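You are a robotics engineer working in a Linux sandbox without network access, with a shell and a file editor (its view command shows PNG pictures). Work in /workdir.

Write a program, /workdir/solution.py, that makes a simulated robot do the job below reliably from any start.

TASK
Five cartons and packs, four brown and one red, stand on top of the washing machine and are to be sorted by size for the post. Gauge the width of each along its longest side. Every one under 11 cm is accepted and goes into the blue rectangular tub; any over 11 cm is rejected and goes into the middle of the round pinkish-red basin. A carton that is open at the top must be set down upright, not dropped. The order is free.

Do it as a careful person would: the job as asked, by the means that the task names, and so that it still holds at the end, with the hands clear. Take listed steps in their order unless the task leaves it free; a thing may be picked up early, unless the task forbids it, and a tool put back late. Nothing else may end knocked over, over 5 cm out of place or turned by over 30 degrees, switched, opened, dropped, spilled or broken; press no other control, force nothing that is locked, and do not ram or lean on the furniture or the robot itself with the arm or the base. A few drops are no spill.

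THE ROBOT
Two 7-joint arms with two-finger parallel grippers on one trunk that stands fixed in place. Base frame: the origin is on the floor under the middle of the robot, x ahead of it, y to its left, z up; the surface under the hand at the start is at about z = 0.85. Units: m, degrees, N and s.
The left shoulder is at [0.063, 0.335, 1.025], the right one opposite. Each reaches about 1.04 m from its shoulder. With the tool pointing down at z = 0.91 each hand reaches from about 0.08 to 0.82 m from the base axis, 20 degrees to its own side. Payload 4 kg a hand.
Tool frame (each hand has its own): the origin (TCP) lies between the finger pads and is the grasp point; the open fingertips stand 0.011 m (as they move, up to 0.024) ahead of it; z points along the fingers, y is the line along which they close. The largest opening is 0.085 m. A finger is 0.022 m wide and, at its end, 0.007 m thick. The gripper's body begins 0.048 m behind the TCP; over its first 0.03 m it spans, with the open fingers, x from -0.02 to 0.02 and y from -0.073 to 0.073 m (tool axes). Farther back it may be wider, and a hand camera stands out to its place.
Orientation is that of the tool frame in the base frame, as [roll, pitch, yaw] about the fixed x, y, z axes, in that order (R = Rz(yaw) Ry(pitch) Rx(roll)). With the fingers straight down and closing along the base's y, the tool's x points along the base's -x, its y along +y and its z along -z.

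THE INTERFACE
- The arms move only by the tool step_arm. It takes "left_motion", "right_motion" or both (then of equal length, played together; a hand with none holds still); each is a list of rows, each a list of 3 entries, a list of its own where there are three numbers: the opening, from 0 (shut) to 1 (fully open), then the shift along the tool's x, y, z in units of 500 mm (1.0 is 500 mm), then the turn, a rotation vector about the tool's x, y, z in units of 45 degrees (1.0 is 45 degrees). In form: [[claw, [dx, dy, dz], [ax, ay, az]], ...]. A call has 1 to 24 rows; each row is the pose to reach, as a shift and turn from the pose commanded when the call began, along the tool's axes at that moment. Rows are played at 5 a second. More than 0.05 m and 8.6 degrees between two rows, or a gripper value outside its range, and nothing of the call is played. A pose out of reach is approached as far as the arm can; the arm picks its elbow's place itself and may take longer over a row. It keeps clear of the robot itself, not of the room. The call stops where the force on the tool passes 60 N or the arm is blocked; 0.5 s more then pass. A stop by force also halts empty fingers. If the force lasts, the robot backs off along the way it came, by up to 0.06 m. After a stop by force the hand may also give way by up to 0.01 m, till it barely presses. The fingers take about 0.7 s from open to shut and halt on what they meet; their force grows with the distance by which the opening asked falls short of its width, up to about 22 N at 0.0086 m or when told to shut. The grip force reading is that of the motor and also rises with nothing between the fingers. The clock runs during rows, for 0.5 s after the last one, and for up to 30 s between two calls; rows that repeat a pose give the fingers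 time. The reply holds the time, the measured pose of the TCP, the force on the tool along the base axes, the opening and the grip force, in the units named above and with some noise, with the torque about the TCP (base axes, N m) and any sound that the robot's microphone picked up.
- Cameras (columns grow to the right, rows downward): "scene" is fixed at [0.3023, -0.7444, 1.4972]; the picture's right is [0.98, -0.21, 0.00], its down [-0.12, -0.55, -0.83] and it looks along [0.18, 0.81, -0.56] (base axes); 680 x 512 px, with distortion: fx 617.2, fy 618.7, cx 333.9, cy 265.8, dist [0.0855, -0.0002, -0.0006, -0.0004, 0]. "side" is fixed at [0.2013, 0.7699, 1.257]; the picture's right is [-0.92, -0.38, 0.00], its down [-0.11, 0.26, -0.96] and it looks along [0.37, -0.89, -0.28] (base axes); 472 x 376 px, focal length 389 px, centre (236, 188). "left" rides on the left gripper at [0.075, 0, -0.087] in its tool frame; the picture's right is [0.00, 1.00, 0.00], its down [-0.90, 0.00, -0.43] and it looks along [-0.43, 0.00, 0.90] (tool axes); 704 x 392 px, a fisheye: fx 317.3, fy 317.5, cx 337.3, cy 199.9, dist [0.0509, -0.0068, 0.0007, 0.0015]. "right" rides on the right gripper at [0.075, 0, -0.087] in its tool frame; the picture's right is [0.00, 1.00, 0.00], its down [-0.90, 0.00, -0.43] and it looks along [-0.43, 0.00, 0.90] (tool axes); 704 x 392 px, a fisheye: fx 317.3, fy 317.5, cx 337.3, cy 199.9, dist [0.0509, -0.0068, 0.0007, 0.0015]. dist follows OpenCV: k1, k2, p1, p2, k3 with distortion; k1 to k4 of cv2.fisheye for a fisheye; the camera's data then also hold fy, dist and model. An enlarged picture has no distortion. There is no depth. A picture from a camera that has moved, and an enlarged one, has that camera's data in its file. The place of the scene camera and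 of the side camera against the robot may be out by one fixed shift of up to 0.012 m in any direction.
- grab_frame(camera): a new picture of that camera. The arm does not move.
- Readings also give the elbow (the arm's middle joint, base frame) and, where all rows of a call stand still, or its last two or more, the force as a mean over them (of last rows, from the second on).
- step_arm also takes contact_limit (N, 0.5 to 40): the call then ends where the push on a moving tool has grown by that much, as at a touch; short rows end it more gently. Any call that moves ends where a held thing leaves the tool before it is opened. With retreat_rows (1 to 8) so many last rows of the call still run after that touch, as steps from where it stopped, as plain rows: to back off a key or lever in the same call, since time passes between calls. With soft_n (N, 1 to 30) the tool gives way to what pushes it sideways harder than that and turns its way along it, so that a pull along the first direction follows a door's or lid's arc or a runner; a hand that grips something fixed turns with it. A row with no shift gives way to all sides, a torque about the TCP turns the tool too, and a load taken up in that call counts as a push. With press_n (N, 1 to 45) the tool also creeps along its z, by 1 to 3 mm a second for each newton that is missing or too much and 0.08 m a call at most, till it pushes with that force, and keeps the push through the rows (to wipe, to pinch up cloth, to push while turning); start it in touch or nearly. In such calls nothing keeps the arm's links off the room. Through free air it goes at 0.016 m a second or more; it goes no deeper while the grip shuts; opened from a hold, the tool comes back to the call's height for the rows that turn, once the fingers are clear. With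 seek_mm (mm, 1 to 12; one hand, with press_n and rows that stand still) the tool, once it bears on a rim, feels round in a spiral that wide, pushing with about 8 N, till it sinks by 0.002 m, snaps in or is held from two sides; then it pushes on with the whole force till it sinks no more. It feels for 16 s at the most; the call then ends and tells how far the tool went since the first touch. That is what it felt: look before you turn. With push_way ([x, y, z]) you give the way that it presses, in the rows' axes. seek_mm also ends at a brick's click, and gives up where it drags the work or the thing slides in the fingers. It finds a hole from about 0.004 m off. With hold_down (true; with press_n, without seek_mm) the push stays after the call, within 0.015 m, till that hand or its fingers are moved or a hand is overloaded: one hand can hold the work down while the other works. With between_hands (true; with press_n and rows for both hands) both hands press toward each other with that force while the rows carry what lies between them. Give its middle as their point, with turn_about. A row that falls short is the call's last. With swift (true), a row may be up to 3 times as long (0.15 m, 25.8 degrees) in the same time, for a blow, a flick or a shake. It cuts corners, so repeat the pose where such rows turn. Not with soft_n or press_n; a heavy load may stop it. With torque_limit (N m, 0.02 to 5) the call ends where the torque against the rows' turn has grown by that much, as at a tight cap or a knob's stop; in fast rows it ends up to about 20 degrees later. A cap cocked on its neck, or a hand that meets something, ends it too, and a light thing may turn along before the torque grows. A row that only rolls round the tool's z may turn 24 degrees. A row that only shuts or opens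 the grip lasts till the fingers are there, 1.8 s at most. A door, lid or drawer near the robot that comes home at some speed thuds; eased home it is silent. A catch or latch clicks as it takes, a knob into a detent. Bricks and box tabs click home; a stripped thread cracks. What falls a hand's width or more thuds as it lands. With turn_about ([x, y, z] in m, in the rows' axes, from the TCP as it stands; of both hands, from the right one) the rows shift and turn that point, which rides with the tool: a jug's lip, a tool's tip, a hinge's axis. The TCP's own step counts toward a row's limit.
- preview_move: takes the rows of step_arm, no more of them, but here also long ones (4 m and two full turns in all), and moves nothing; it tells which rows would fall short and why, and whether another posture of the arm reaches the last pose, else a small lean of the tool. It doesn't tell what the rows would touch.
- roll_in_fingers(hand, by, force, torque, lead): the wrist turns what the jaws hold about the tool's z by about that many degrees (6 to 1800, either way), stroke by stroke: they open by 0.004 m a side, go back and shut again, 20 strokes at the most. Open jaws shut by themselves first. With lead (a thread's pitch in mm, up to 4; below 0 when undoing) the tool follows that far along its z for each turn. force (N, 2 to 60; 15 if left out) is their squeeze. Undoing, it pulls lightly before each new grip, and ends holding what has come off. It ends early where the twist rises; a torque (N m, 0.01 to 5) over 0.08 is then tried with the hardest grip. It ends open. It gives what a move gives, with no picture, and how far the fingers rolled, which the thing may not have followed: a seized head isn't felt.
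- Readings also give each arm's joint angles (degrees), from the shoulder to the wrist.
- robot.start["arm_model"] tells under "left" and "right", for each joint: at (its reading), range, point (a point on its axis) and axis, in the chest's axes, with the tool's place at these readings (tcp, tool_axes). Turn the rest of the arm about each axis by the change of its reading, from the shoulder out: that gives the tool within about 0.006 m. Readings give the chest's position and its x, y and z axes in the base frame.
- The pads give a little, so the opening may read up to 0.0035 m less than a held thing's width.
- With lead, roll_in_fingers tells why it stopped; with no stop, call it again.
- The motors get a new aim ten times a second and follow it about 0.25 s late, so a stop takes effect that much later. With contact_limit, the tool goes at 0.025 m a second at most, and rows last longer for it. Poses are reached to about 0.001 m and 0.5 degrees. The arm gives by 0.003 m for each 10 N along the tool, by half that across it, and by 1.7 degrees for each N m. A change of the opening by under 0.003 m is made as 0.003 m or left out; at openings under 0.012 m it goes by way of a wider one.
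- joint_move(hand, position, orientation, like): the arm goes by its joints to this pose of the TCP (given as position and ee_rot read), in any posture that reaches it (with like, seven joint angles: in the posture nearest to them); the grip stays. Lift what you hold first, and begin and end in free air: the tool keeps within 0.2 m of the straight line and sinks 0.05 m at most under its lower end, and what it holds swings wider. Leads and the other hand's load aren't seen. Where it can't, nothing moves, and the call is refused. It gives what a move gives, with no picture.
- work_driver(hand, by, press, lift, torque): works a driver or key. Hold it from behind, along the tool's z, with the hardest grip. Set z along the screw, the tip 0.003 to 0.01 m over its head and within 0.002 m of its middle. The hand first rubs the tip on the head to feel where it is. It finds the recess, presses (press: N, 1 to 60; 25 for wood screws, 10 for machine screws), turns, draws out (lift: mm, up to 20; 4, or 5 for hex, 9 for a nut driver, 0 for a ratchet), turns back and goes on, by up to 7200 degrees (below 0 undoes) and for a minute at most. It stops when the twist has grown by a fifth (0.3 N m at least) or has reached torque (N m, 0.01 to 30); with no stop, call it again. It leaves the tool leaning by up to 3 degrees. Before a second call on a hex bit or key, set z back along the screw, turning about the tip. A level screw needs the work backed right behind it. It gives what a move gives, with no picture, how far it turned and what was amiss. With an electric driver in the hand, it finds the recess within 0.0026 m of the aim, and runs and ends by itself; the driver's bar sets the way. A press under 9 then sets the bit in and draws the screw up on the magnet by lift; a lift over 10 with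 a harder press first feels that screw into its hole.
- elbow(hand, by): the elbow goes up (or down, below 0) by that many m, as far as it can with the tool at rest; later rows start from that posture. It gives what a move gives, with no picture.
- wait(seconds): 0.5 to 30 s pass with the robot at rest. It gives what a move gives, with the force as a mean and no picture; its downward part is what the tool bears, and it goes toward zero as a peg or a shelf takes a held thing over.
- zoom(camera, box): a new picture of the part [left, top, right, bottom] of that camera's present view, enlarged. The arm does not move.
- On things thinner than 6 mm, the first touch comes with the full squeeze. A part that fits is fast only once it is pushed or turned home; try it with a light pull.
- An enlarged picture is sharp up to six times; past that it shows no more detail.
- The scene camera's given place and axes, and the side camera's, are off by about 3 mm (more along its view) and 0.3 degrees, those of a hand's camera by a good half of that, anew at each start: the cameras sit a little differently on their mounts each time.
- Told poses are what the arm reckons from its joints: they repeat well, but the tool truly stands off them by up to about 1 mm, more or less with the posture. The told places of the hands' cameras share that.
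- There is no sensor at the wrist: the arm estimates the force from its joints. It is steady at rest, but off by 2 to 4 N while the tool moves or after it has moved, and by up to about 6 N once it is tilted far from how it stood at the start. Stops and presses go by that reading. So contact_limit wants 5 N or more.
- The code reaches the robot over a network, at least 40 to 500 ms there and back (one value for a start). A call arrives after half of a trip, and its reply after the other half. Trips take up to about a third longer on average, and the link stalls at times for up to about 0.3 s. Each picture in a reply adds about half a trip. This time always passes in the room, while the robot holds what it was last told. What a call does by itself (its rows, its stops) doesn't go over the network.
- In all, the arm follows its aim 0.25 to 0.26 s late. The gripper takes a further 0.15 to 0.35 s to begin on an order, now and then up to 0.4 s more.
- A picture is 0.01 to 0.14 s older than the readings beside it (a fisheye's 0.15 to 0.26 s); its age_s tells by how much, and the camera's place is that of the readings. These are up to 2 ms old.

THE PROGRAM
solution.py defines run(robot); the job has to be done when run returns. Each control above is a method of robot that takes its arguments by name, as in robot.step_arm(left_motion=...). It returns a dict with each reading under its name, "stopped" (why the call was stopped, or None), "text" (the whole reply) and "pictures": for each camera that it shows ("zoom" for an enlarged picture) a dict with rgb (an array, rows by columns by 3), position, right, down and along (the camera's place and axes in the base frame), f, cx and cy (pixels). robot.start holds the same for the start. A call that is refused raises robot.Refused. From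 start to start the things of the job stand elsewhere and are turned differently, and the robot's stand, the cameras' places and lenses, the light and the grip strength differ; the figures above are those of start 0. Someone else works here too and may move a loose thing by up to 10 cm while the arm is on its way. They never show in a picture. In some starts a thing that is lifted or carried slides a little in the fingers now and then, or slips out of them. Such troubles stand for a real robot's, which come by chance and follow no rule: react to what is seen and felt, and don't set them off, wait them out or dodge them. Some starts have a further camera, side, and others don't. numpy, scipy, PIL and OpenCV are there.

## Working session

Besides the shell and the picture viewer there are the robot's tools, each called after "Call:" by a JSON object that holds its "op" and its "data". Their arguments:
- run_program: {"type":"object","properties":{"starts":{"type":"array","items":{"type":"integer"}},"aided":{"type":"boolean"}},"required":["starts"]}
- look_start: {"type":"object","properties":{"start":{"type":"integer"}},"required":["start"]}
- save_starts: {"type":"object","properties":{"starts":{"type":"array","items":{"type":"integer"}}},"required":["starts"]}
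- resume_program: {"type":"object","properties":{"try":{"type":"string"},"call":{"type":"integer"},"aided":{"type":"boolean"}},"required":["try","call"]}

Start 0 reads:
t: 0.0
left_position: [0.3459, 0.1487, 1.1769]
left_ee_rot: [180.0, 0.0, -179.9]
left_contact_force: [0.0, 0.0, 0.0]
left_moment: [0.0, 0.0, 0.0]
left_opening: 0.0851
left_finger_force: 0.0
left_joint angles: [32.5, 3.7, 0.4, 78.7, 0.0, 97.6, 147.8]
left_elbow: [0.0858, 0.3199, 1.4451]
right_position: [0.3441, -0.1497, 1.1711]
right_ee_rot: [-180.0, -0.1, 179.9]
right_contact_force: [0.0, 0.0, 0.0]
right_moment: [0.0, 0.0, 0.0]
right_opening: 0.0851
right_finger_force: 0.1
right_joint angles: [32.0, 3.3, -0.1, 80.1, -0.1, 96.6, 147.8]
right_elbow: [0.084, -0.3219, 1.4451]
chest position: [-0.0001, 0.0002, 1.0247]
chest axes: [[1.0, 0.0, 0.0], [0.0, 1.0, 0.0], [0.0, 0.0, 1.0]]
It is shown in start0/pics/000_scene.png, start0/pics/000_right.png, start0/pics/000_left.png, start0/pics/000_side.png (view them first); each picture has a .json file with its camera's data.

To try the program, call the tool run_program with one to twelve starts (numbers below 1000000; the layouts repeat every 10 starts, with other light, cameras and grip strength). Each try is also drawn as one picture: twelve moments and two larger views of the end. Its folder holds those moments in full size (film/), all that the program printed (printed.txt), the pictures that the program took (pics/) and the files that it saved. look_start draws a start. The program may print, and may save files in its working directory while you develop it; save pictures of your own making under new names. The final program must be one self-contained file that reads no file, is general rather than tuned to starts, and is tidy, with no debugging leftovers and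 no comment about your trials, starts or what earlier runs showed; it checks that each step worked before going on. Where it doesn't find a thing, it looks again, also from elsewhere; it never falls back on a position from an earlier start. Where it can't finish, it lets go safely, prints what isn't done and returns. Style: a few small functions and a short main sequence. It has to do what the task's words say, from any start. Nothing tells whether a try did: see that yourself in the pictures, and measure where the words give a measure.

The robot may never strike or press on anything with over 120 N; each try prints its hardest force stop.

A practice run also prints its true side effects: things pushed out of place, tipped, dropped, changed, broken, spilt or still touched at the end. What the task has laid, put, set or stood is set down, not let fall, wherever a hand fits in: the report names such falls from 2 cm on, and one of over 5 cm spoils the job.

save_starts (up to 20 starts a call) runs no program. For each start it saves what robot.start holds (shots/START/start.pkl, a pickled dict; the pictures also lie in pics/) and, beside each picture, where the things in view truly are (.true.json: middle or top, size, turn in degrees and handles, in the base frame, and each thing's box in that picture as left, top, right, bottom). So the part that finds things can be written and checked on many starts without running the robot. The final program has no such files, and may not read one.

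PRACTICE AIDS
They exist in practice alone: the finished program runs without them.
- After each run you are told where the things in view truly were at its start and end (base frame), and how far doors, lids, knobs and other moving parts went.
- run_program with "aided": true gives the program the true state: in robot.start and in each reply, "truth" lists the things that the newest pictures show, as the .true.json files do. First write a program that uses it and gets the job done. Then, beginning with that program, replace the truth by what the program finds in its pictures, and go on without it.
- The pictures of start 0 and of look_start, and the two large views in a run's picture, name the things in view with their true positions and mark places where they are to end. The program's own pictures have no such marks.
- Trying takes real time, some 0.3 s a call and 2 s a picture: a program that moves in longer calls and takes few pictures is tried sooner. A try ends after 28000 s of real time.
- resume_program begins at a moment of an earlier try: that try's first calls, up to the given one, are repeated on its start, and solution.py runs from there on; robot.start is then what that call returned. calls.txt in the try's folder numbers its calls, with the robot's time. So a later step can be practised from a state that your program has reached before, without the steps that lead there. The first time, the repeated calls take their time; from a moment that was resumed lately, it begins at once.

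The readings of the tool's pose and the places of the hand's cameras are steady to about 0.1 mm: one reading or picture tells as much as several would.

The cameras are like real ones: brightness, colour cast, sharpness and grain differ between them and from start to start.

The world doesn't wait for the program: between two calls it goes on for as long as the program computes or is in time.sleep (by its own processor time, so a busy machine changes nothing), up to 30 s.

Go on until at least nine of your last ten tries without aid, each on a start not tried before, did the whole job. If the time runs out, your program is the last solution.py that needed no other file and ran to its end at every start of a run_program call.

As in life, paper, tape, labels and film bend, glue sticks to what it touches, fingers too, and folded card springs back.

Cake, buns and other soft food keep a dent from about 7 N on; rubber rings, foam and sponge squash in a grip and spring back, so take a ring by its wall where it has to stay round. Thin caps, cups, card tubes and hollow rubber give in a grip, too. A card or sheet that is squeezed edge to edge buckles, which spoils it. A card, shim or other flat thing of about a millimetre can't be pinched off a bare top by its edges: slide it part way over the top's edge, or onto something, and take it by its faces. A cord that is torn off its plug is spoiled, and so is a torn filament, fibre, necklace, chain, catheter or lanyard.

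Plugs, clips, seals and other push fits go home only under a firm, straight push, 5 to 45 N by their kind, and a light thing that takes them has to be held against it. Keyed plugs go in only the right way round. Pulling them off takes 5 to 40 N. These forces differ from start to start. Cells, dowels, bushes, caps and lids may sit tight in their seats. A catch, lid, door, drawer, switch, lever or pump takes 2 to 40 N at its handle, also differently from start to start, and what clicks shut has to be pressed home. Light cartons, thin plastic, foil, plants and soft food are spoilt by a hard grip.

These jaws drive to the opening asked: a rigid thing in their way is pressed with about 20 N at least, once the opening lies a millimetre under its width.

```bash
cd /workdir; ls -laR . | head -50; cat start0/pics/*.json; nproc; python3 -V
```

```text
.:
total 16
drwxr-xr-x  4 agent agent 4096 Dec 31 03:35 .
drwxr-xr-x 22 root  root  4096 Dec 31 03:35 ..
drwxr-xr-x  2 agent agent 4096 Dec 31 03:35 pics
drwxr-xr-x  3 agent agent 4096 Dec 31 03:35 start0

./pics:
total 8
drwxr-xr-x 2 agent agent 4096 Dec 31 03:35 .
drwxr-xr-x 4 agent agent 4096 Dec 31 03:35 ..

./start0:
total 12
drwxr-xr-x 3 agent agent 4096 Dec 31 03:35 .
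drwxr-xr-x 4 agent agent 4096 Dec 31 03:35 ..
drwxr-xr-x 2 agent agent 4096 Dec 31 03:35 pics

./start0/pics:
total 1716
drwxr-xr-x 2 agent agent   4096 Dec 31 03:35 .
drwxr-xr-x 3 agent agent   4096 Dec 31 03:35 ..
-rw-r--r-- 1 agent agent    268 Jan  1  1970 000_left.json
-rw-r--r-- 1 agent agent 438165 Jan  1  1970 000_left.png
-rw-r--r-- 1 agent agent    271 Jan  1  1970 000_right.json
-rw-r--r-- 1 agent agent 435518 Jan  1  1970 000_right.png
-rw-r--r-- 1 agent agent    275 Jan  1  1970 000_scene.json
-rw-r--r-- 1 agent agent 558697 Jan  1  1970 000_scene.png
-rw-r--r-- 1 agent agent    198 Jan  1  1970 000_side.json
-rw-r--r-- 1 agent agent 292158 Jan  1  1970 000_side.png
{"position": [0.2713, 0.1485, 1.2654], "right": [-0.0014, 1.0, 0.0016], "down": [0.902, 0.0006, 0.4317], "along": [0.4317, 0.002, -0.902], "f": 317.3, "cx": 337.3, "cy": 199.9, "fy": 317.5, "dist": [0.0509, -0.0068, 0.0007, 0.0015], "model": "fisheye", "age_s": 0.238}{"position": [0.2693, -0.1498, 1.2592], "right": [0.0016, 1.0, 0.0018], "down": [0.9026, -0.0022, 0.4304], "along": [0.4304, 0.001, -0.9026], "f": 317.3, "cx": 337.3, "cy": 199.9, "fy": 317.5, "dist": [0.0509, -0.0068, 0.0007, 0.0015], "model": "fisheye", "age_s": 0.203}{"position": [0.3023, -0.7444, 1.4972], "right": [0.9769, -0.2135, 0.0], "down": [-0.12, -0.5492, -0.827], "along": [0.1766, 0.808, -0.5622], "f": 617.2, "cx": 333.9, "cy": 265.8, "fy": 618.7, "dist": [0.0855, -0.0002, -0.0006, -0.0004, 0], "model": "radial", "age_s": 0.117}{"position": [0.2013, 0.7699, 1.257], "right": [-0.9247, -0.3806, 0.0], "down": [-0.1065, 0.2587, -0.9601], "along": [0.3654, -0.8878, -0.2798], "f": 389.4, "cx": 236.0, "cy": 188.0, "age_s": 0.068}2
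Python 3.13.15
```

View /workdir/start0/pics/000_scene.png

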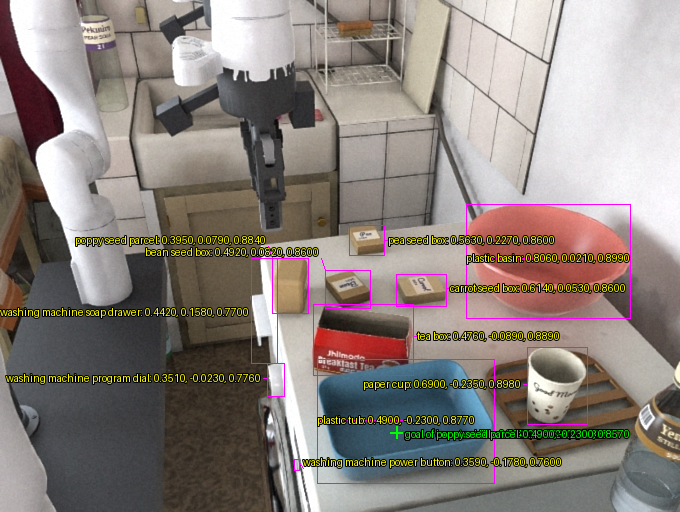

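View /workdir/start0/pics/000_right.png

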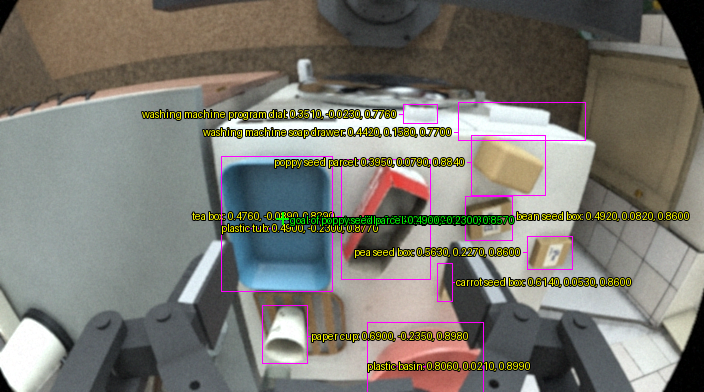

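View /workdir/start0/pics/000_left.png

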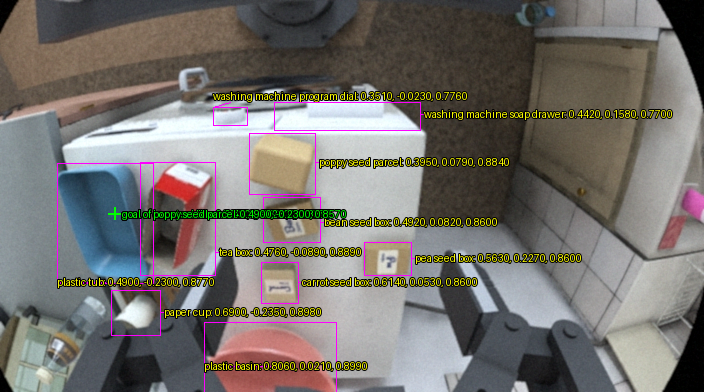

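View /workdir/start0/pics/000_side.png

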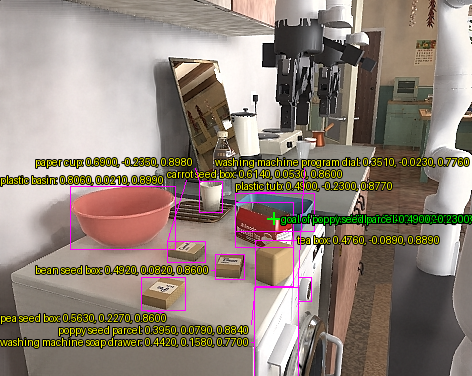

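Call:
{"op": "save_starts", "data": {"starts": [0,1,2,3,4,5,6,7,8,9,10,11,12,13,14,15,16,17,18,19]}}

```text
shots/0: start.pkl, pics/000_scene.true.json, pics/000_right.true.json, pics/000_left.true.json, pics/000_side.true.json
shots/1: start.pkl, pics/000_scene.true.json, pics/000_right.true.json, pics/000_left.true.json, pics/000_side.true.json
shots/2: start.pkl, pics/000_scene.true.json, pics/000_right.true.json, pics/000_left.true.json, pics/000_side.true.json
shots/3: start.pkl, pics/000_scene.true.json, pics/000_right.true.json, pics/000_left.true.json, pics/000_side.true.json
shots/4: start.pkl, pics/000_scene.true.json, pics/000_right.true.json, pics/000_left.true.json, pics/000_side.true.json
shots/5: start.pkl, pics/000_scene.true.json, pics/000_right.true.json, pics/000_left.true.json, pics/000_side.true.json
shots/6: start.pkl, pics/000_scene.true.json, pics/000_right.true.json, pics/000_left.true.json, pics/000_side.true.json
shots/7: start.pkl, pics/000_scene.true.json, pics/000_right.true.json, pics/000_left.true.json, pics/000_side.true.json
shots/8: start.pkl, pics/000_scene.true.json, pics/000_right.true.json, pics/000_left.true.json, pics/000_side.true.json
shots/9: start.pkl, pics/000_scene.true.json, pics/000_right.true.json, pics/000_left.true.json, pics/000_side.true.json
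shots/10: start.pkl, pics/000_scene.true.json, pics/000_right.true.json, pics/000_left.true.json, pics/000_side.true.json
shots/11: start.pkl, pics/000_scene.true.json, pics/000_right.true.json, pics/000_left.true.json, pics/000_side.true.json
shots/12: start.pkl, pics/000_scene.true.json, pics/000_right.true.json, pics/000_left.true.json, pics/000_side.true.json
shots/13: start.pkl, pics/000_scene.true.json, pics/000_right.true.json, pics/000_left.true.json, pics/000_side.true.json
shots/14: start.pkl, pics/000_scene.true.json, pics/000_right.true.json, pics/000_left.true.json, pics/000_side.true.json
shots/15: start.pkl, pics/000_scene.true.json, pics/000_right.true.json, pics/000_left.true.json, pics/000_side.true.json
shots/16: start.pkl, pics/000_scene.true.json, pics/000_right.true.json, pics/000_left.true.json, pics/000_side.true.json
shots/17: start.pkl, pics/000_scene.true.json, pics/000_right.true.json, pics/000_left.true.json, pics/000_side.true.json
shots/18: start.pkl, pics/000_scene.true.json, pics/000_right.true.json, pics/000_left.true.json, pics/000_side.true.json
shots/19: start.pkl, pics/000_scene.true.json, pics/000_right.true.json, pics/000_left.true.json, pics/000_side.true.json
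```

```bash
cd /workdir; ls shots/0 shots/0/pics shots/1/pics; cat shots/0/pics/000_scene.true.json; echo; python3 -c "
import pickle
s=pickle.load(open('shots/0/start.pkl','rb'))
for k,v in s.items():
    if k=='pictures':
        for c,p in v.items(): print(c,{a:(b if a!='rgb' else b.shape) for a,b in p.items()})
    else: print(k,repr(v))
"
```

```text
shots/0:
pics
start.pkl

shots/0/pics:
000_left.json
000_left.png
000_left.true.json
000_right.json
000_right.png
000_right.true.json
000_scene.json
000_scene.png
000_scene.true.json
000_side.json
000_side.png
000_side.true.json

shots/1/pics:
000_left.json
000_left.png
000_left.true.json
000_right.json
000_right.png
000_right.true.json
000_scene.json
000_scene.png
000_scene.true.json
000_side.json
000_side.png
000_side.true.json
{"time_s": 0.0, "things": [{"name": "tea box", "centre": [0.476, -0.089, 0.889], "size": [0.14, 0.066, 0.078], "yaw": 156.0, "tilt": 0, "foot_top_z": [0.85, 0.928], "box": [313, 304, 413, 375]}, {"name": "plastic basin", "centre": [0.806, 0.021, 0.899], "size": [0.24, 0.24, 0.099], "yaw": -85.0, "tilt": 0, "foot_top_z": [0.85, 0.949], "box": [466, 204, 630, 318]}, {"name": "bean seed box", "centre": [0.492, 0.082, 0.86], "size": [0.052, 0.07, 0.02], "yaw": -166.0, "tilt": 0, "foot_top_z": [0.85, 0.87], "box": [325, 270, 370, 308]}, {"name": "plastic tub", "centre": [0.49, -0.23, 0.877], "size": [0.2, 0.14, 0.055], "yaw": 0.0, "tilt": 0, "foot_top_z": [0.85, 0.905], "box": [317, 359, 494, 483]}, {"name": "pea seed box", "centre": [0.563, 0.227, 0.86], "size": [0.052, 0.07, 0.02], "yaw": 1.0, "tilt": 0, "foot_top_z": [0.85, 0.87], "box": [349, 225, 384, 255]}, {"name": "carrot seed box", "centre": [0.614, 0.053, 0.86], "size": [0.052, 0.07, 0.02], "yaw": -90.0, "tilt": 0, "foot_top_z": [0.85, 0.87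], "box": [396, 274, 446, 306]}, {"name": "poppy seed parcel", "centre": [0.395, 0.079, 0.884], "size": [0.072, 0.05, 0.068], "yaw": 73.0, "tilt": 0, "foot_top_z": [0.85, 0.918], "box": [272, 258, 308, 313]}, {"name": "washing machine power button", "centre": [0.359, -0.178, 0.76], "handles": [[0.357, -0.178, 0.76]], "moves": "slides", "axis": [1.0, 0.0, 0.0], "now": -0.0, "shut_open": [0.0, 0.002], "box": [294, 459, 299, 470]}, {"name": "washing machine program dial", "centre": [0.351, -0.023, 0.776], "handles": [[0.349, -0.023, 0.776]], "moves": "turns", "axis": [1.0, 0.0, 0.0], "pivot": [0.361, -0.023, 0.776], "now": -0.0, "shut_open": [0.0, 315.0], "box": [267, 363, 284, 396]}, {"name": "washing machine soap drawer", "centre": [0.442, 0.158, 0.77], "handles": [[0.337, 0.162, 0.751]], "moves": "slides", "axis": [-1.0, 0.0, 0.0], "now": 0.0, "shut_open": [0.0, 0.2], "box": [251, 258, 277, 363]}, {"name": "paper cup", "centre": [0.69, -0.235, 0.898], "size": [0.066, 0.066, 0.08], "yaw": -10.0, "tilt": 0, "foot_top_z": [0.858, 0.938], "box": [527, 347, 587, 424]}]}
stopped None
text 't: 0.0\nleft_position: [0.3459, 0.1487, 1.1769]\nleft_ee_rot: [180.0, 0.0, -179.9]\nleft_contact_force: [0.0, 0.0, 0.0]\nleft_moment: [0.0, 0.0, 0.0]\nleft_opening: 0.0851\nleft_finger_force: 0.0\nleft_joint angles: [32.5, 3.7, 0.4, 78.7, 0.0, 97.6, 147.8]\nleft_elbow: [0.0858, 0.3199, 1.4451]\nright_position: [0.3441, -0.1497, 1.1711]\nright_ee_rot: [-180.0, -0.1, 179.9]\nright_contact_force: [0.0, 0.0, 0.0]\nright_moment: [0.0, 0.0, 0.0]\nright_opening: 0.0851\nright_finger_force: 0.1\nright_joint angles: [32.0, 3.3, -0.1, 80.1, -0.1, 96.6, 147.8]\nright_elbow: [0.084, -0.3219, 1.4451]\nchest position: [-0.0001, 0.0002, 1.0247]\nchest axes: [[1.0, 0.0, 0.0], [0.0, 1.0, 0.0], [0.0, 0.0, 1.0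]]'
t 0.0
left_position [0.3459, 0.1487, 1.1769]
left_ee_rot [180.0, 0.0, -179.9]
left_contact_force [0.0, 0.0, 0.0]
left_moment [0.0, 0.0, 0.0]
left_opening 0.0851
left_finger_force 0.0
left_joint angles [32.5, 3.7, 0.4, 78.7, 0.0, 97.6, 147.8]
left_elbow [0.0858, 0.3199, 1.4451]
right_position [0.3441, -0.1497, 1.1711]
right_ee_rot [-180.0, -0.1, 179.9]
right_contact_force [0.0, 0.0, 0.0]
right_moment [0.0, 0.0, 0.0]
right_opening 0.0851
right_finger_force 0.1
right_joint angles [32.0, 3.3, -0.1, 80.1, -0.1, 96.6, 147.8]
right_elbow [0.084, -0.3219, 1.4451]
chest position [-0.0001, 0.0002, 1.0247]
chest axes [[1.0, 0.0, 0.0], [0.0, 1.0, 0.0], [0.0, 0.0, 1.0]]
scene {'position': array([ 0.3023, -0.7444,  1.4972]), 'right': array([ 0.9769, -0.2135,  0.    ]), 'down': array([-0.12  , -0.5492, -0.827 ]), 'along': array([ 0.1766,  0.808 , -0.5622]), 'f': 617.2, 'cx': 333.9, 'cy': 265.8, 'fy': 618.7, 'dist': array([ 0.0855, -0.0002, -0.0006, -0.0004,  0.    ]), 'model': 'radial', 'age_s': 0.117, 'rgb': (512, 680, 3)}
right {'position': array([ 0.2693, -0.1498,  1.2592]), 'right': array([0.0016, 1.    , 0.0018]), 'down': array([ 0.9026, -0.0022,  0.4304]), 'along': array([ 0.4304,  0.001 , -0.9026]), 'f': 317.3, 'cx': 337.3, 'cy': 199.9, 'fy': 317.5, 'dist': array([ 0.0509, -0.0068,  0.0007,  0.0015]), 'model': 'fisheye', 'age_s': 0.203, 'rgb': (392, 704, 3)}
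left {'position': array([0.2713, 0.1485, 1.2654]), 'right': array([-0.0014,  1.    ,  0.0016]), 'down': array([9.020e-01, 6.000e-04, 4.317e-01]), 'along': array([ 0.4317,  0.002 , -0.902 ]), 'f': 317.3, 'cx': 337.3, 'cy': 199.9, 'fy': 317.5, 'dist': array([ 0.0509, -0.0068,  0.0007,  0.0015]), 'model': 'fisheye', 'age_s': 0.238, 'rgb': (392, 704, 3)}
side {'position': array([0.2013, 0.7699, 1.257 ]), 'right': array([-0.9247, -0.3806,  0.    ]), 'down': array([-0.1065,  0.2587, -0.9601]), 'along': array([ 0.3654, -0.8878, -0.2798]), 'f': 389.4, 'cx': 236.0, 'cy': 188.0, 'age_s': 0.068, 'rgb': (376, 472, 3)}
arm_model {'left': {'at': [32.53, 3.66, 0.42, 78.72, -0.03, 97.64, 147.81], 'range': [[-175.0, 175.0], [-126.0, 126.0], [-175.0, 175.0], [2.0, 145.0], [-175.0, 175.0], [-117.0, 117.0], [-175.0, 175.0]], 'point': [[0.06, 0.33, -0.1284], [0.0629, 0.3345, 0.0], [0.0776, 0.3327, 0.21], [0.0856, 0.3201, 0.4199], [0.2572, 0.2048, 0.4475], [0.346, 0.1489, 0.4616], [0.3459, 0.1488, 0.2941]], 'axis': [[0.0, 0.0, -1.0], [0.5377, 0.8431, 0.0], [0.0538, -0.0343, 0.998], [0.5315, 0.847, 0.0005], [0.8395, -0.5269, 0.1326], [0.5316, 0.847, 0.0], [-0.0003, 0.0002, -1.0]], 'slides': [False, False, False, False, False, False, False], 'tcp': [0.3458, 0.1488, 0.1521], 'tool_axes': [[-1.0, -0.0013, 0.0003], [-0.0013, 1.0, 0.0002], [-0.0003, 0.0002, -1.0]]}, 'right': {'at': [32.02, 3.34, -0.06, 80.12, -0.07, 96.6, 147.83], 'range': [[-175.0, 175.0], [-126.0, 126.0], [-175.0, 175.0], [2.0, 145.0], [-175.0, 175.0], [-117.0, 117.0], [-175.0, 175.0]], 'point': [[0.06, -0.33, -0.1284], [0.0629, -0.3346, 0.0], [0.0766, -0.3335, 0.21], [0.0837, -0.3215, 0.42], [0.2557, -0.2062, 0.4438], [0.3448, -0.1501, 0.4558], [0.3445, -0.1499, 0.2884]], 'axis': [[0.0, 0.0, 1.0], [-0.5302, 0.8479, 0.0], [-0.0495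, -0.0309, -0.9983], [-0.5311, 0.8473, 0.0001], [-0.8418, -0.5276, -0.1138], [-0.5312, 0.8473, 0.0013], [0.0016, -0.0005, 1.0]], 'slides': [False, False, False, False, False, False, False], 'tcp': [0.3442, -0.1498, 0.1463], 'tool_axes': [[-1.0, 0.0015, 0.0016], [0.0015, 1.0, 0.0005], [-0.0016, 0.0005, -1.0]]}}
```

```bash
cd /workdir; cat > truth.py <<'E'
import json,glob,pickle
def truth(s):
    T={}
    for f in sorted(glob.glob(f'shots/{s}/pics/*.true.json')):
        for t in json.load(open(f))['things']:
            T.setdefault(t['name'],t)
    return T
def start(s): return pickle.load(open(f'shots/{s}/start.pkl','rb'))
if __name__=='__main__':
  for s in range(20):
    st=start(s)
    print('---',s,list(st['pictures']),st['left_position'],st['right_position'],st['chest position'],st['pictures']['scene']['position'],[p['rgb'].shape for p in st['pictures'].values()], st['pictures']['left']['f'])
    for n,t in sorted(truth(s).items()):
        if 'size' in t: print('   ',n.ljust(22),t['centre'],t['size'],t['yaw'],t['tilt'],t['foot_top_z'])
E
python3 truth.py
```

```text
--- 0 ['scene', 'right', 'left', 'side'] [0.3459, 0.1487, 1.1769] [0.3441, -0.1497, 1.1711] [-0.0001, 0.0002, 1.0247] [ 0.3023 -0.7444  1.4972] [(512, 680, 3), (392, 704, 3), (392, 704, 3), (376, 472, 3)] 317.3
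    bean seed box          [0.492, 0.082, 0.86] [0.052, 0.07, 0.02] -166.0 0 [0.85, 0.87]
    carrot seed box        [0.614, 0.053, 0.86] [0.052, 0.07, 0.02] -90.0 0 [0.85, 0.87]
    paper cup              [0.69, -0.235, 0.898] [0.066, 0.066, 0.08] -10.0 0 [0.858, 0.938]
    pea seed box           [0.563, 0.227, 0.86] [0.052, 0.07, 0.02] 1.0 0 [0.85, 0.87]
    plastic basin          [0.806, 0.021, 0.899] [0.24, 0.24, 0.099] -85.0 0 [0.85, 0.949]
    plastic tub            [0.49, -0.23, 0.877] [0.2, 0.14, 0.055] 0.0 0 [0.85, 0.905]
    poppy seed parcel      [0.395, 0.079, 0.884] [0.072, 0.05, 0.068] 73.0 0 [0.85, 0.918]
    tea box                [0.476, -0.089, 0.889] [0.14, 0.066, 0.078] 156.0 0 [0.85, 0.928]
--- 1 ['scene', 'right', 'left', 'side'] [0.4184, 0.1907, 1.1506] [0.4473, -0.1096, 1.1121] [0.0, -0.0, 1.0248] [0.5746 0.572  1.7788] [(512, 680, 3), (392, 704, 3), (392, 704, 3), (376, 472, 3)] 317.3
    bean seed box          [0.454, 0.218, 0.86] [0.052, 0.07, 0.02] 42.0 0 [0.85, 0.87]
    bottle cap             [0.77, -0.388, 1.064] [0.033, 0.033, 0.014] -20.0 0 [1.057, 1.071]
    carrot seed box        [0.652, 0.069, 0.86] [0.052, 0.07, 0.02] -134.0 0 [0.85, 0.87]
    metal trivet           [0.775, -0.215, 0.854] [0.17, 0.15, 0.008] 4.0 0 [0.85, 0.858]
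    paper cup              [0.74, -0.235, 0.898] [0.066, 0.066, 0.08] -10.0 0 [0.858, 0.938]
    pea seed box           [0.613, 0.196, 0.86] [0.052, 0.07, 0.02] -170.0 0 [0.85, 0.87]
    plastic basin          [0.849, 0.177, 0.899] [0.24, 0.24, 0.099] -6.0 0 [0.85, 0.949]
    plastic tub            [0.551, -0.218, 0.877] [0.2, 0.14, 0.055] -5.0 0 [0.85, 0.905]
    poppy seed parcel      [0.512, 0.096, 0.884] [0.072, 0.05, 0.068] 9.0 0 [0.85, 0.918]
    tea box                [0.53, -0.045, 0.889] [0.14, 0.066, 0.078] 167.0 0 [0.85, 0.928]
--- 2 ['scene', 'right', 'left', 'side'] [0.3791, 0.2606, 1.1695] [0.4418, -0.1272, 1.1376] [-0.0001, 0.0, 1.0247] [0.6519 0.7852 1.4884] [(512, 680, 3), (392, 704, 3), (392, 704, 3), (376, 472, 3)] 317.3
    bean seed box          [0.513, 0.2, 0.86] [0.052, 0.07, 0.02] -161.0 0 [0.85, 0.87]
    bottle cap             [0.72, -0.338, 1.064] [0.033, 0.033, 0.014] -20.0 0 [1.057, 1.071]
    carrot seed box        [0.639, 0.139, 0.86] [0.052, 0.07, 0.02] -13.0 0 [0.85, 0.87]
    metal trivet           [0.725, -0.165, 0.854] [0.17, 0.15, 0.008] 4.0 0 [0.85, 0.858]
    paper cup              [0.69, -0.185, 0.898] [0.066, 0.066, 0.08] -10.0 0 [0.858, 0.938]
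    pea seed box           [0.628, 0.279, 0.86] [0.052, 0.07, 0.02] 24.0 0 [0.85, 0.87]
    plastic basin          [0.805, 0.12, 0.899] [0.24, 0.24, 0.099] 0.0 0 [0.85, 0.949]
    plastic tub            [0.482, -0.209, 0.877] [0.2, 0.14, 0.055] 171.0 0 [0.85, 0.905]
    poppy seed parcel      [0.538, 0.054, 0.884] [0.072, 0.05, 0.068] -125.0 0 [0.85, 0.918]
    small water bottle     [0.72, -0.338, 0.964] [0.062, 0.062, 0.208] -20.0 0 [0.86, 1.068]
    tea box                [0.517, -0.047, 0.889] [0.14, 0.066, 0.078] -7.0 0 [0.85, 0.928]
--- 3 ['scene', 'right', 'left', 'side'] [0.4229, 0.1789, 1.112] [0.399, -0.2293, 1.1701] [-0.0001, 0.0003, 1.0247] [ 0.4766 -0.855   1.4852] [(512, 680, 3), (392, 704, 3), (392, 704, 3), (376, 472, 3)] 317.3
    bean seed box          [0.442, 0.181, 0.86] [0.052, 0.07, 0.02] 48.0 0 [0.85, 0.87]
    bottle cap             [0.72, -0.438, 1.064] [0.033, 0.033, 0.014] -20.0 0 [1.057, 1.071]
    carrot seed box        [0.612, 0.04, 0.86] [0.052, 0.07, 0.02] -107.0 0 [0.85, 0.87]
    paper cup              [0.69, -0.285, 0.898] [0.066, 0.066, 0.08] -10.0 0 [0.858, 0.938]
    pea seed box           [0.609, 0.164, 0.86] [0.052, 0.07, 0.02] -79.0 0 [0.85, 0.87]
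    plastic basin          [0.827, -0.046, 0.899] [0.24, 0.24, 0.099] 90.0 0 [0.85, 0.949]
    plastic tub            [0.448, -0.301, 0.877] [0.2, 0.14, 0.055] 16.0 0 [0.85, 0.905]
    poppy seed parcel      [0.617, -0.047, 0.884] [0.072, 0.05, 0.068] -90.0 0 [0.85, 0.918]
    small water bottle     [0.72, -0.438, 0.964] [0.062, 0.062, 0.208] -20.0 0 [0.86, 1.068]
    tea box                [0.51, -0.114, 0.889] [0.14, 0.066, 0.078] -56.0 0 [0.85, 0.928]
--- 4 ['scene', 'right', 'left', 'side'] [0.4222, 0.1815, 1.1448] [0.4196, -0.1872, 1.1118] [0.0001, -0.0001, 1.0249] [0.5101 0.543  1.702 ] [(512, 680, 3), (392, 704, 3), (392, 704, 3), (376, 472, 3)] 317.3
    bean seed box          [0.536, 0.226, 0.86] [0.052, 0.07, 0.02] 172.0 0 [0.85, 0.87]
    bottle cap             [0.72, -0.388, 1.064] [0.033, 0.033, 0.014] -20.0 0 [1.057, 1.071]
    carrot seed box        [0.611, 0.052, 0.86] [0.052, 0.07, 0.02] 69.0 0 [0.85, 0.87]
    metal trivet           [0.725, -0.215, 0.854] [0.17, 0.15, 0.008] 4.0 0 [0.85, 0.858]
    paper cup              [0.69, -0.235, 0.898] [0.066, 0.066, 0.08] -10.0 0 [0.858, 0.938]
    pea seed box           [0.631, 0.189, 0.86] [0.052, 0.07, 0.02] 24.0 0 [0.85, 0.87]
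    plastic basin          [0.805, 0.07, 0.899] [0.24, 0.24, 0.099] 0.0 0 [0.85, 0.949]
    plastic tub            [0.498, -0.223, 0.877] [0.2, 0.14, 0.055] 9.0 0 [0.85, 0.905]
    poppy seed parcel      [0.475, 0.053, 0.884] [0.072, 0.05, 0.068] 95.0 0 [0.85, 0.918]
    small water bottle     [0.72, -0.388, 0.964] [0.062, 0.062, 0.208] -20.0 0 [0.86, 1.068]
    tea box                [0.554, -0.07, 0.889] [0.14, 0.066, 0.078] -178.0 0 [0.85, 0.928]
--- 5 ['scene', 'right', 'left', 'side'] [0.4264, 0.1719, 1.1457] [0.4199, -0.1878, 1.1413] [0.0001, -0.0, 1.0248] [0.8615 1.2322 1.9736] [(512, 680, 3), (392, 704, 3), (392, 704, 3), (376, 472, 3)] 317.3
    bean seed box          [0.416, 0.101, 0.86] [0.052, 0.07, 0.02] 82.0 0 [0.85, 0.87]
    bottle cap             [0.72, -0.438, 1.064] [0.033, 0.033, 0.014] -20.0 0 [1.057, 1.071]
    carrot seed box        [0.591, 0.056, 0.86] [0.052, 0.07, 0.02] -171.0 0 [0.85, 0.87]
    metal trivet           [0.725, -0.265, 0.854] [0.17, 0.15, 0.008] 4.0 0 [0.85, 0.858]
    paper cup              [0.69, -0.285, 0.898] [0.066, 0.066, 0.08] -10.0 0 [0.858, 0.938]
    pea seed box           [0.517, 0.194, 0.86] [0.052, 0.07, 0.02] -87.0 0 [0.85, 0.87]
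    plastic basin          [0.803, -0.008, 0.899] [0.24, 0.24, 0.099] -84.0 0 [0.85, 0.949]
    plastic tub            [0.471, -0.309, 0.877] [0.2, 0.14, 0.055] 176.0 0 [0.85, 0.905]
    poppy seed parcel      [0.475, -0.031, 0.884] [0.072, 0.05, 0.068] -141.0 0 [0.85, 0.918]
    small water bottle     [0.72, -0.438, 0.964] [0.062, 0.062, 0.208] -20.0 0 [0.86, 1.068]
    tea box                [0.602, -0.097, 0.889] [0.14, 0.066, 0.078] 95.0 0 [0.85, 0.928]
--- 6 ['scene', 'right', 'left', 'side'] [0.342, 0.1561, 1.2018] [0.3588, -0.1127, 1.1495] [0.0, 0.0, 1.0248] [0.7357 0.7057 1.467 ] [(512, 680, 3), (392, 704, 3), (392, 704, 3), (376, 472, 3)] 317.3
    bean seed box          [0.506, 0.205, 0.86] [0.052, 0.07, 0.02] -166.0 0 [0.85, 0.87]
    carrot seed box        [0.59, 0.1, 0.86] [0.052, 0.07, 0.02] -103.0 0 [0.85, 0.87]
    pea seed box           [0.595, 0.24, 0.86] [0.052, 0.07, 0.02] 81.0 0 [0.85, 0.87]
    plastic basin          [0.802, 0.065, 0.899] [0.24, 0.24, 0.099] 179.0 0 [0.85, 0.949]
    plastic tub            [0.549, -0.23, 0.877] [0.2, 0.14, 0.055] 83.0 0 [0.85, 0.905]
    poppy seed parcel      [0.484, 0.088, 0.884] [0.072, 0.05, 0.068] 2.0 0 [0.85, 0.918]
    tea box                [0.578, -0.033, 0.889] [0.14, 0.066, 0.078] -160.0 0 [0.85, 0.928]
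--- 7 ['scene', 'right', 'left', 'side'] [0.3195, 0.1982, 1.2018] [0.3626, -0.1011, 1.1554] [0.0001, -0.0001, 1.0248] [ 0.5598 -0.6735  1.623 ] [(512, 680, 3), (392, 704, 3), (392, 704, 3), (376, 472, 3)] 317.3
    bean seed box          [0.534, 0.212, 0.86] [0.052, 0.07, 0.02] 10.0 0 [0.85, 0.87]
    carrot seed box        [0.717, -0.02, 0.86] [0.052, 0.07, 0.02] -107.0 0 [0.85, 0.87]
    pea seed box           [0.625, 0.265, 0.86] [0.052, 0.07, 0.02] 94.0 0 [0.85, 0.87]
    plastic basin          [0.852, 0.201, 0.899] [0.24, 0.24, 0.099] 94.0 0 [0.85, 0.949]
    plastic tub            [0.56, -0.162, 0.877] [0.2, 0.14, 0.055] 9.0 0 [0.85, 0.905]
    poppy seed parcel      [0.501, 0.078, 0.884] [0.072, 0.05, 0.068] -55.0 0 [0.85, 0.918]
    tea box                [0.54, -0.02, 0.889] [0.14, 0.066, 0.078] 0.0 0 [0.85, 0.928]
--- 8 ['scene', 'right', 'left', 'side'] [0.3967, 0.2326, 1.18] [0.3646, -0.093, 1.1619] [0.0001, -0.0001, 1.0248] [ 0.3291 -0.6511  1.6586] [(512, 680, 3), (392, 704, 3), (392, 704, 3), (376, 472, 3)] 317.3
    bean seed box          [0.477, 0.148, 0.86] [0.052, 0.07, 0.02] -114.0 0 [0.85, 0.87]
    carrot seed box        [0.641, 0.032, 0.86] [0.052, 0.07, 0.02] 176.0 0 [0.85, 0.87]
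    pea seed box           [0.576, 0.178, 0.86] [0.052, 0.07, 0.02] 180.0 0 [0.85, 0.87]
    plastic basin          [0.841, 0.127, 0.899] [0.24, 0.24, 0.099] 86.0 0 [0.85, 0.949]
    plastic tub            [0.514, -0.234, 0.877] [0.2, 0.14, 0.055] 177.0 0 [0.85, 0.905]
    poppy seed parcel      [0.526, 0.054, 0.884] [0.072, 0.05, 0.068] 148.0 0 [0.85, 0.918]
    tea box                [0.493, -0.088, 0.889] [0.14, 0.066, 0.078] -3.0 0 [0.85, 0.928]
--- 9 ['scene', 'right', 'left', 'side'] [0.4269, 0.1711, 1.1355] [0.4288, -0.1672, 1.1128] [0.0001, 0.0001, 1.0247] [ 0.4612 -0.7108  1.5794] [(512, 680, 3), (392, 704, 3), (392, 704, 3), (376, 472, 3)] 317.3
    bean seed box          [0.503, 0.229, 0.86] [0.052, 0.07, 0.02] 30.0 0 [0.85, 0.87]
    bottle cap             [0.77, -0.388, 1.064] [0.033, 0.033, 0.014] -20.0 0 [1.057, 1.071]
    carrot seed box        [0.645, 0.05, 0.86] [0.052, 0.07, 0.02] -157.0 0 [0.85, 0.87]
    metal trivet           [0.775, -0.215, 0.854] [0.17, 0.15, 0.008] 4.0 0 [0.85, 0.858]
    paper cup              [0.74, -0.235, 0.898] [0.066, 0.066, 0.08] -10.0 0 [0.858, 0.938]
    pea seed box           [0.691, 0.249, 0.86] [0.052, 0.07, 0.02] 101.0 0 [0.85, 0.87]
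    plastic basin          [0.879, 0.079, 0.899] [0.24, 0.24, 0.099] -179.0 0 [0.85, 0.949]
    plastic tub            [0.57, -0.225, 0.877] [0.2, 0.14, 0.055] -92.0 0 [0.85, 0.905]
    poppy seed parcel      [0.519, 0.03, 0.884] [0.072, 0.05, 0.068] -63.0 0 [0.85, 0.918]
    small water bottle     [0.77, -0.388, 0.964] [0.062, 0.062, 0.208] -20.0 0 [0.86, 1.068]
    tea box                [0.54, -0.07, 0.889] [0.14, 0.066, 0.078] 0.0 0 [0.85, 0.928]
--- 10 ['scene', 'right', 'left', 'side'] [0.409, 0.2104, 1.1128] [0.4372, -0.1423, 1.1128] [-0.0, -0.0001, 1.0247] [ 0.4615 -0.6422  1.675 ] [(512, 680, 3), (392, 704, 3), (392, 704, 3), (376, 472, 3)] 317.3
    bean seed box          [0.492, 0.082, 0.86] [0.052, 0.07, 0.02] -166.0 0 [0.85, 0.87]
    bottle cap             [0.72, -0.388, 1.064] [0.033, 0.033, 0.014] -20.0 0 [1.057, 1.071]
    carrot seed box        [0.614, 0.053, 0.86] [0.052, 0.07, 0.02] -90.0 0 [0.85, 0.87]
    metal trivet           [0.725, -0.215, 0.854] [0.17, 0.15, 0.008] 4.0 0 [0.85, 0.858]
    paper cup              [0.69, -0.235, 0.898] [0.066, 0.066, 0.08] -10.0 0 [0.858, 0.938]
    pea seed box           [0.563, 0.227, 0.86] [0.052, 0.07, 0.02] 1.0 0 [0.85, 0.87]
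    plastic basin          [0.806, 0.021, 0.899] [0.24, 0.24, 0.099] -85.0 0 [0.85, 0.949]
    plastic tub            [0.49, -0.23, 0.877] [0.2, 0.14, 0.055] 0.0 0 [0.85, 0.905]
    poppy seed parcel      [0.395, 0.079, 0.884] [0.072, 0.05, 0.068] 73.0 0 [0.85, 0.918]
    small water bottle     [0.72, -0.388, 0.964] [0.062, 0.062, 0.208] -20.0 0 [0.86, 1.068]
    tea box                [0.476, -0.089, 0.889] [0.14, 0.066, 0.078] 156.0 0 [0.85, 0.928]
--- 11 ['scene', 'right', 'left', 'side'] [0.4191, 0.1893, 1.1129] [0.3627, -0.0991, 1.1684] [-0.0002, 0.0, 1.0247] [0.5137 0.6518 1.7013] [(512, 680, 3), (392, 704, 3), (392, 704, 3), (376, 472, 3)] 317.3
    bean seed box          [0.454, 0.218, 0.86] [0.052, 0.07, 0.02] 42.0 0 [0.85, 0.87]
    carrot seed box        [0.652, 0.069, 0.86] [0.052, 0.07, 0.02] -134.0 0 [0.85, 0.87]
    pea seed box           [0.613, 0.196, 0.86] [0.052, 0.07, 0.02] -170.0 0 [0.85, 0.87]
    plastic basin          [0.849, 0.177, 0.899] [0.24, 0.24, 0.099] -6.0 0 [0.85, 0.949]
    plastic tub            [0.551, -0.218, 0.877] [0.2, 0.14, 0.055] -5.0 0 [0.85, 0.905]
    poppy seed parcel      [0.512, 0.096, 0.884] [0.072, 0.05, 0.068] 9.0 0 [0.85, 0.918]
    tea box                [0.53, -0.045, 0.889] [0.14, 0.066, 0.078] 167.0 0 [0.85, 0.928]
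--- 12 ['scene', 'right', 'left', 'side'] [0.3792, 0.2608, 1.1723] [0.4296, -0.1629, 1.1113] [-0.0, 0.0, 1.0248] [0.489  0.5261 1.7745] [(512, 680, 3), (392, 704, 3), (392, 704, 3), (376, 472, 3)] 317.3
    bean seed box          [0.513, 0.2, 0.86] [0.052, 0.07, 0.02] -161.0 0 [0.85, 0.87]
    bottle cap             [0.72, -0.338, 1.064] [0.033, 0.033, 0.014] -20.0 0 [1.057, 1.071]
    carrot seed box        [0.639, 0.139, 0.86] [0.052, 0.07, 0.02] -13.0 0 [0.85, 0.87]
    metal trivet           [0.725, -0.165, 0.854] [0.17, 0.15, 0.008] 4.0 0 [0.85, 0.858]
    paper cup              [0.69, -0.185, 0.898] [0.066, 0.066, 0.08] -10.0 0 [0.858, 0.938]
    pea seed box           [0.628, 0.279, 0.86] [0.052, 0.07, 0.02] 24.0 0 [0.85, 0.87]
    plastic basin          [0.805, 0.12, 0.899] [0.24, 0.24, 0.099] 0.0 0 [0.85, 0.949]
    plastic tub            [0.482, -0.209, 0.877] [0.2, 0.14, 0.055] 171.0 0 [0.85, 0.905]
    poppy seed parcel      [0.538, 0.054, 0.884] [0.072, 0.05, 0.068] -125.0 0 [0.85, 0.918]
    small water bottle     [0.72, -0.338, 0.964] [0.062, 0.062, 0.208] -20.0 0 [0.86, 1.068]
    tea box                [0.517, -0.047, 0.889] [0.14, 0.066, 0.078] -7.0 0 [0.85, 0.928]
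--- 13 ['scene', 'right', 'left', 'side'] [0.3393, 0.1621, 1.1744] [0.3359, -0.1692, 1.2034] [0.0001, -0.0, 1.0248] [ 0.2691 -0.6395  1.6774] [(512, 680, 3), (392, 704, 3), (392, 704, 3), (376, 472, 3)] 317.3
    bean seed box          [0.442, 0.181, 0.86] [0.052, 0.07, 0.02] 48.0 0 [0.85, 0.87]
    carrot seed box        [0.612, 0.04, 0.86] [0.052, 0.07, 0.02] -107.0 0 [0.85, 0.87]
    pea seed box           [0.609, 0.164, 0.86] [0.052, 0.07, 0.02] -79.0 0 [0.85, 0.87]
    plastic basin          [0.827, -0.046, 0.899] [0.24, 0.24, 0.099] 90.0 0 [0.85, 0.949]
    plastic tub            [0.448, -0.301, 0.877] [0.2, 0.14, 0.055] 16.0 0 [0.85, 0.905]
    poppy seed parcel      [0.617, -0.047, 0.884] [0.072, 0.05, 0.068] -90.0 0 [0.85, 0.918]
    tea box                [0.51, -0.114, 0.889] [0.14, 0.066, 0.078] -56.0 0 [0.85, 0.928]
--- 14 ['scene', 'right', 'left', 'side'] [0.3222, 0.1932, 1.2278] [0.4376, -0.141, 1.1116] [0.0001, 0.0002, 1.0249] [0.45   0.6319 1.6015] [(512, 680, 3), (392, 704, 3), (392, 704, 3), (376, 472, 3)] 317.3
    bean seed box          [0.536, 0.226, 0.86] [0.052, 0.07, 0.02] 172.0 0 [0.85, 0.87]
    bottle cap             [0.72, -0.388, 1.064] [0.033, 0.033, 0.014] -20.0 0 [1.057, 1.071]
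    carrot seed box        [0.611, 0.052, 0.86] [0.052, 0.07, 0.02] 69.0 0 [0.85, 0.87]
    metal trivet           [0.725, -0.215, 0.854] [0.17, 0.15, 0.008] 4.0 0 [0.85, 0.858]
    paper cup              [0.69, -0.235, 0.898] [0.066, 0.066, 0.08] -10.0 0 [0.858, 0.938]
    pea seed box           [0.631, 0.189, 0.86] [0.052, 0.07, 0.02] 24.0 0 [0.85, 0.87]
    plastic basin          [0.805, 0.07, 0.899] [0.24, 0.24, 0.099] 0.0 0 [0.85, 0.949]
    plastic tub            [0.498, -0.223, 0.877] [0.2, 0.14, 0.055] 9.0 0 [0.85, 0.905]
    poppy seed parcel      [0.475, 0.053, 0.884] [0.072, 0.05, 0.068] 95.0 0 [0.85, 0.918]
    small water bottle     [0.72, -0.388, 0.964] [0.062, 0.062, 0.208] -20.0 0 [0.86, 1.068]
    tea box                [0.554, -0.07, 0.889] [0.14, 0.066, 0.078] -178.0 0 [0.85, 0.928]
--- 15 ['scene', 'right', 'left', 'side'] [0.422, 0.1831, 1.113] [0.3418, -0.1586, 1.1917] [0.0, -0.0, 1.0249] [ 0.2615 -0.8934  1.9208] [(512, 680, 3), (392, 704, 3), (392, 704, 3), (376, 472, 3)] 317.3
    bean seed box          [0.416, 0.101, 0.86] [0.052, 0.07, 0.02] 82.0 0 [0.85, 0.87]
    carrot seed box        [0.591, 0.056, 0.86] [0.052, 0.07, 0.02] -171.0 0 [0.85, 0.87]
    pea seed box           [0.517, 0.194, 0.86] [0.052, 0.07, 0.02] -87.0 0 [0.85, 0.87]
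    plastic basin          [0.803, -0.008, 0.899] [0.24, 0.24, 0.099] -84.0 0 [0.85, 0.949]
    plastic tub            [0.471, -0.309, 0.877] [0.2, 0.14, 0.055] 176.0 0 [0.85, 0.905]
    poppy seed parcel      [0.475, -0.031, 0.884] [0.072, 0.05, 0.068] -141.0 0 [0.85, 0.918]
    tea box                [0.602, -0.097, 0.889] [0.14, 0.066, 0.078] 95.0 0 [0.85, 0.928]
--- 16 ['scene', 'right', 'left', 'side'] [0.3421, 0.1563, 1.1989] [0.3627, -0.1, 1.1579] [0.0001, -0.0, 1.0249] [0.7718 0.662  1.524 ] [(512, 680, 3), (392, 704, 3), (392, 704, 3), (376, 472, 3)] 317.3
    bean seed box          [0.506, 0.205, 0.86] [0.052, 0.07, 0.02] -166.0 0 [0.85, 0.87]
    carrot seed box        [0.59, 0.1, 0.86] [0.052, 0.07, 0.02] -103.0 0 [0.85, 0.87]
    pea seed box           [0.595, 0.24, 0.86] [0.052, 0.07, 0.02] 81.0 0 [0.85, 0.87]
    plastic basin          [0.802, 0.065, 0.899] [0.24, 0.24, 0.099] 179.0 0 [0.85, 0.949]
    plastic tub            [0.549, -0.23, 0.877] [0.2, 0.14, 0.055] 83.0 0 [0.85, 0.905]
    poppy seed parcel      [0.484, 0.088, 0.884] [0.072, 0.05, 0.068] 2.0 0 [0.85, 0.918]
    tea box                [0.578, -0.033, 0.889] [0.14, 0.066, 0.078] -160.0 0 [0.85, 0.928]
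--- 17 ['scene', 'right', 'left', 'side'] [0.3815, 0.2573, 1.1593] [0.3629, -0.0991, 1.1806] [0.0, 0.0001, 1.0248] [ 0.4833 -0.532   1.7555] [(512, 680, 3), (392, 704, 3), (392, 704, 3), (376, 472, 3)] 317.3
    bean seed box          [0.534, 0.212, 0.86] [0.052, 0.07, 0.02] 10.0 0 [0.85, 0.87]
    carrot seed box        [0.717, -0.02, 0.86] [0.052, 0.07, 0.02] -107.0 0 [0.85, 0.87]
    pea seed box           [0.625, 0.265, 0.86] [0.052, 0.07, 0.02] 94.0 0 [0.85, 0.87]
    plastic basin          [0.852, 0.201, 0.899] [0.24, 0.24, 0.099] 94.0 0 [0.85, 0.949]
    plastic tub            [0.56, -0.162, 0.877] [0.2, 0.14, 0.055] 9.0 0 [0.85, 0.905]
    poppy seed parcel      [0.501, 0.078, 0.884] [0.072, 0.05, 0.068] -55.0 0 [0.85, 0.918]
    tea box                [0.54, -0.02, 0.889] [0.14, 0.066, 0.078] 0.0 0 [0.85, 0.928]
--- 18 ['scene', 'right', 'left', 'side'] [0.3403, 0.1606, 1.1847] [0.4413, -0.1291, 1.1332] [0.0, 0.0001, 1.0247] [0.687  0.639  1.6703] [(512, 680, 3), (392, 704, 3), (392, 704, 3), (376, 472, 3)] 317.3
    bean seed box          [0.477, 0.148, 0.86] [0.052, 0.07, 0.02] -114.0 0 [0.85, 0.87]
    bottle cap             [0.77, -0.388, 1.064] [0.033, 0.033, 0.014] -20.0 0 [1.057, 1.071]
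    carrot seed box        [0.641, 0.032, 0.86] [0.052, 0.07, 0.02] 176.0 0 [0.85, 0.87]
    metal trivet           [0.775, -0.215, 0.854] [0.17, 0.15, 0.008] 4.0 0 [0.85, 0.858]
    paper cup              [0.74, -0.235, 0.898] [0.066, 0.066, 0.08] -10.0 0 [0.858, 0.938]
    pea seed box           [0.576, 0.178, 0.86] [0.052, 0.07, 0.02] 180.0 0 [0.85, 0.87]
    plastic basin          [0.841, 0.127, 0.899] [0.24, 0.24, 0.099] 86.0 0 [0.85, 0.949]
    plastic tub            [0.514, -0.234, 0.877] [0.2, 0.14, 0.055] 177.0 0 [0.85, 0.905]
    poppy seed parcel      [0.526, 0.054, 0.884] [0.072, 0.05, 0.068] 148.0 0 [0.85, 0.918]
    tea box                [0.493, -0.088, 0.889] [0.14, 0.066, 0.078] -3.0 0 [0.85, 0.928]
--- 19 ['scene', 'right', 'left', 'side'] [0.3279, 0.184, 1.2073] [0.352, -0.1336, 1.1759] [0.0, -0.0001, 1.0248] [0.6546 1.0006 1.7399] [(512, 680, 3), (392, 704, 3), (392, 704, 3), (376, 472, 3)] 317.3
    bean seed box          [0.503, 0.229, 0.86] [0.052, 0.07, 0.02] 30.0 0 [0.85, 0.87]
    carrot seed box        [0.645, 0.05, 0.86] [0.052, 0.07, 0.02] -157.0 0 [0.85, 0.87]
    pea seed box           [0.691, 0.249, 0.86] [0.052, 0.07, 0.02] 101.0 0 [0.85, 0.87]
    plastic basin          [0.879, 0.079, 0.899] [0.24, 0.24, 0.099] -179.0 0 [0.85, 0.949]
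    plastic tub            [0.57, -0.225, 0.877] [0.2, 0.14, 0.055] -92.0 0 [0.85, 0.905]
    poppy seed parcel      [0.519, 0.03, 0.884] [0.072, 0.05, 0.068] -63.0 0 [0.85, 0.918]
    tea box                [0.54, -0.07, 0.889] [0.14, 0.066, 0.078] 0.0 0 [0.85, 0.928]
```

```bash
cd /workdir; mkdir -p my; python3 -c "
from truth import *
import cv2,numpy as np
for cam in ['scene','left','right']:
  for k in range(2):
    ims=[cv2.resize(start(s)['pictures'][cam]['rgb'],(680,512) if cam=='scene' else (704,392)) for s in range(k*10,k*10+10)]
    ims+= [np.zeros_like(ims[0])]*2
    M=np.vstack([np.hstack(ims[i*3:i*3+3]) for i in range(4)])
    cv2.imwrite(f'my/m_{cam}{k}.png',M[:,:,::-1])
"
```

```text
(no output)
```

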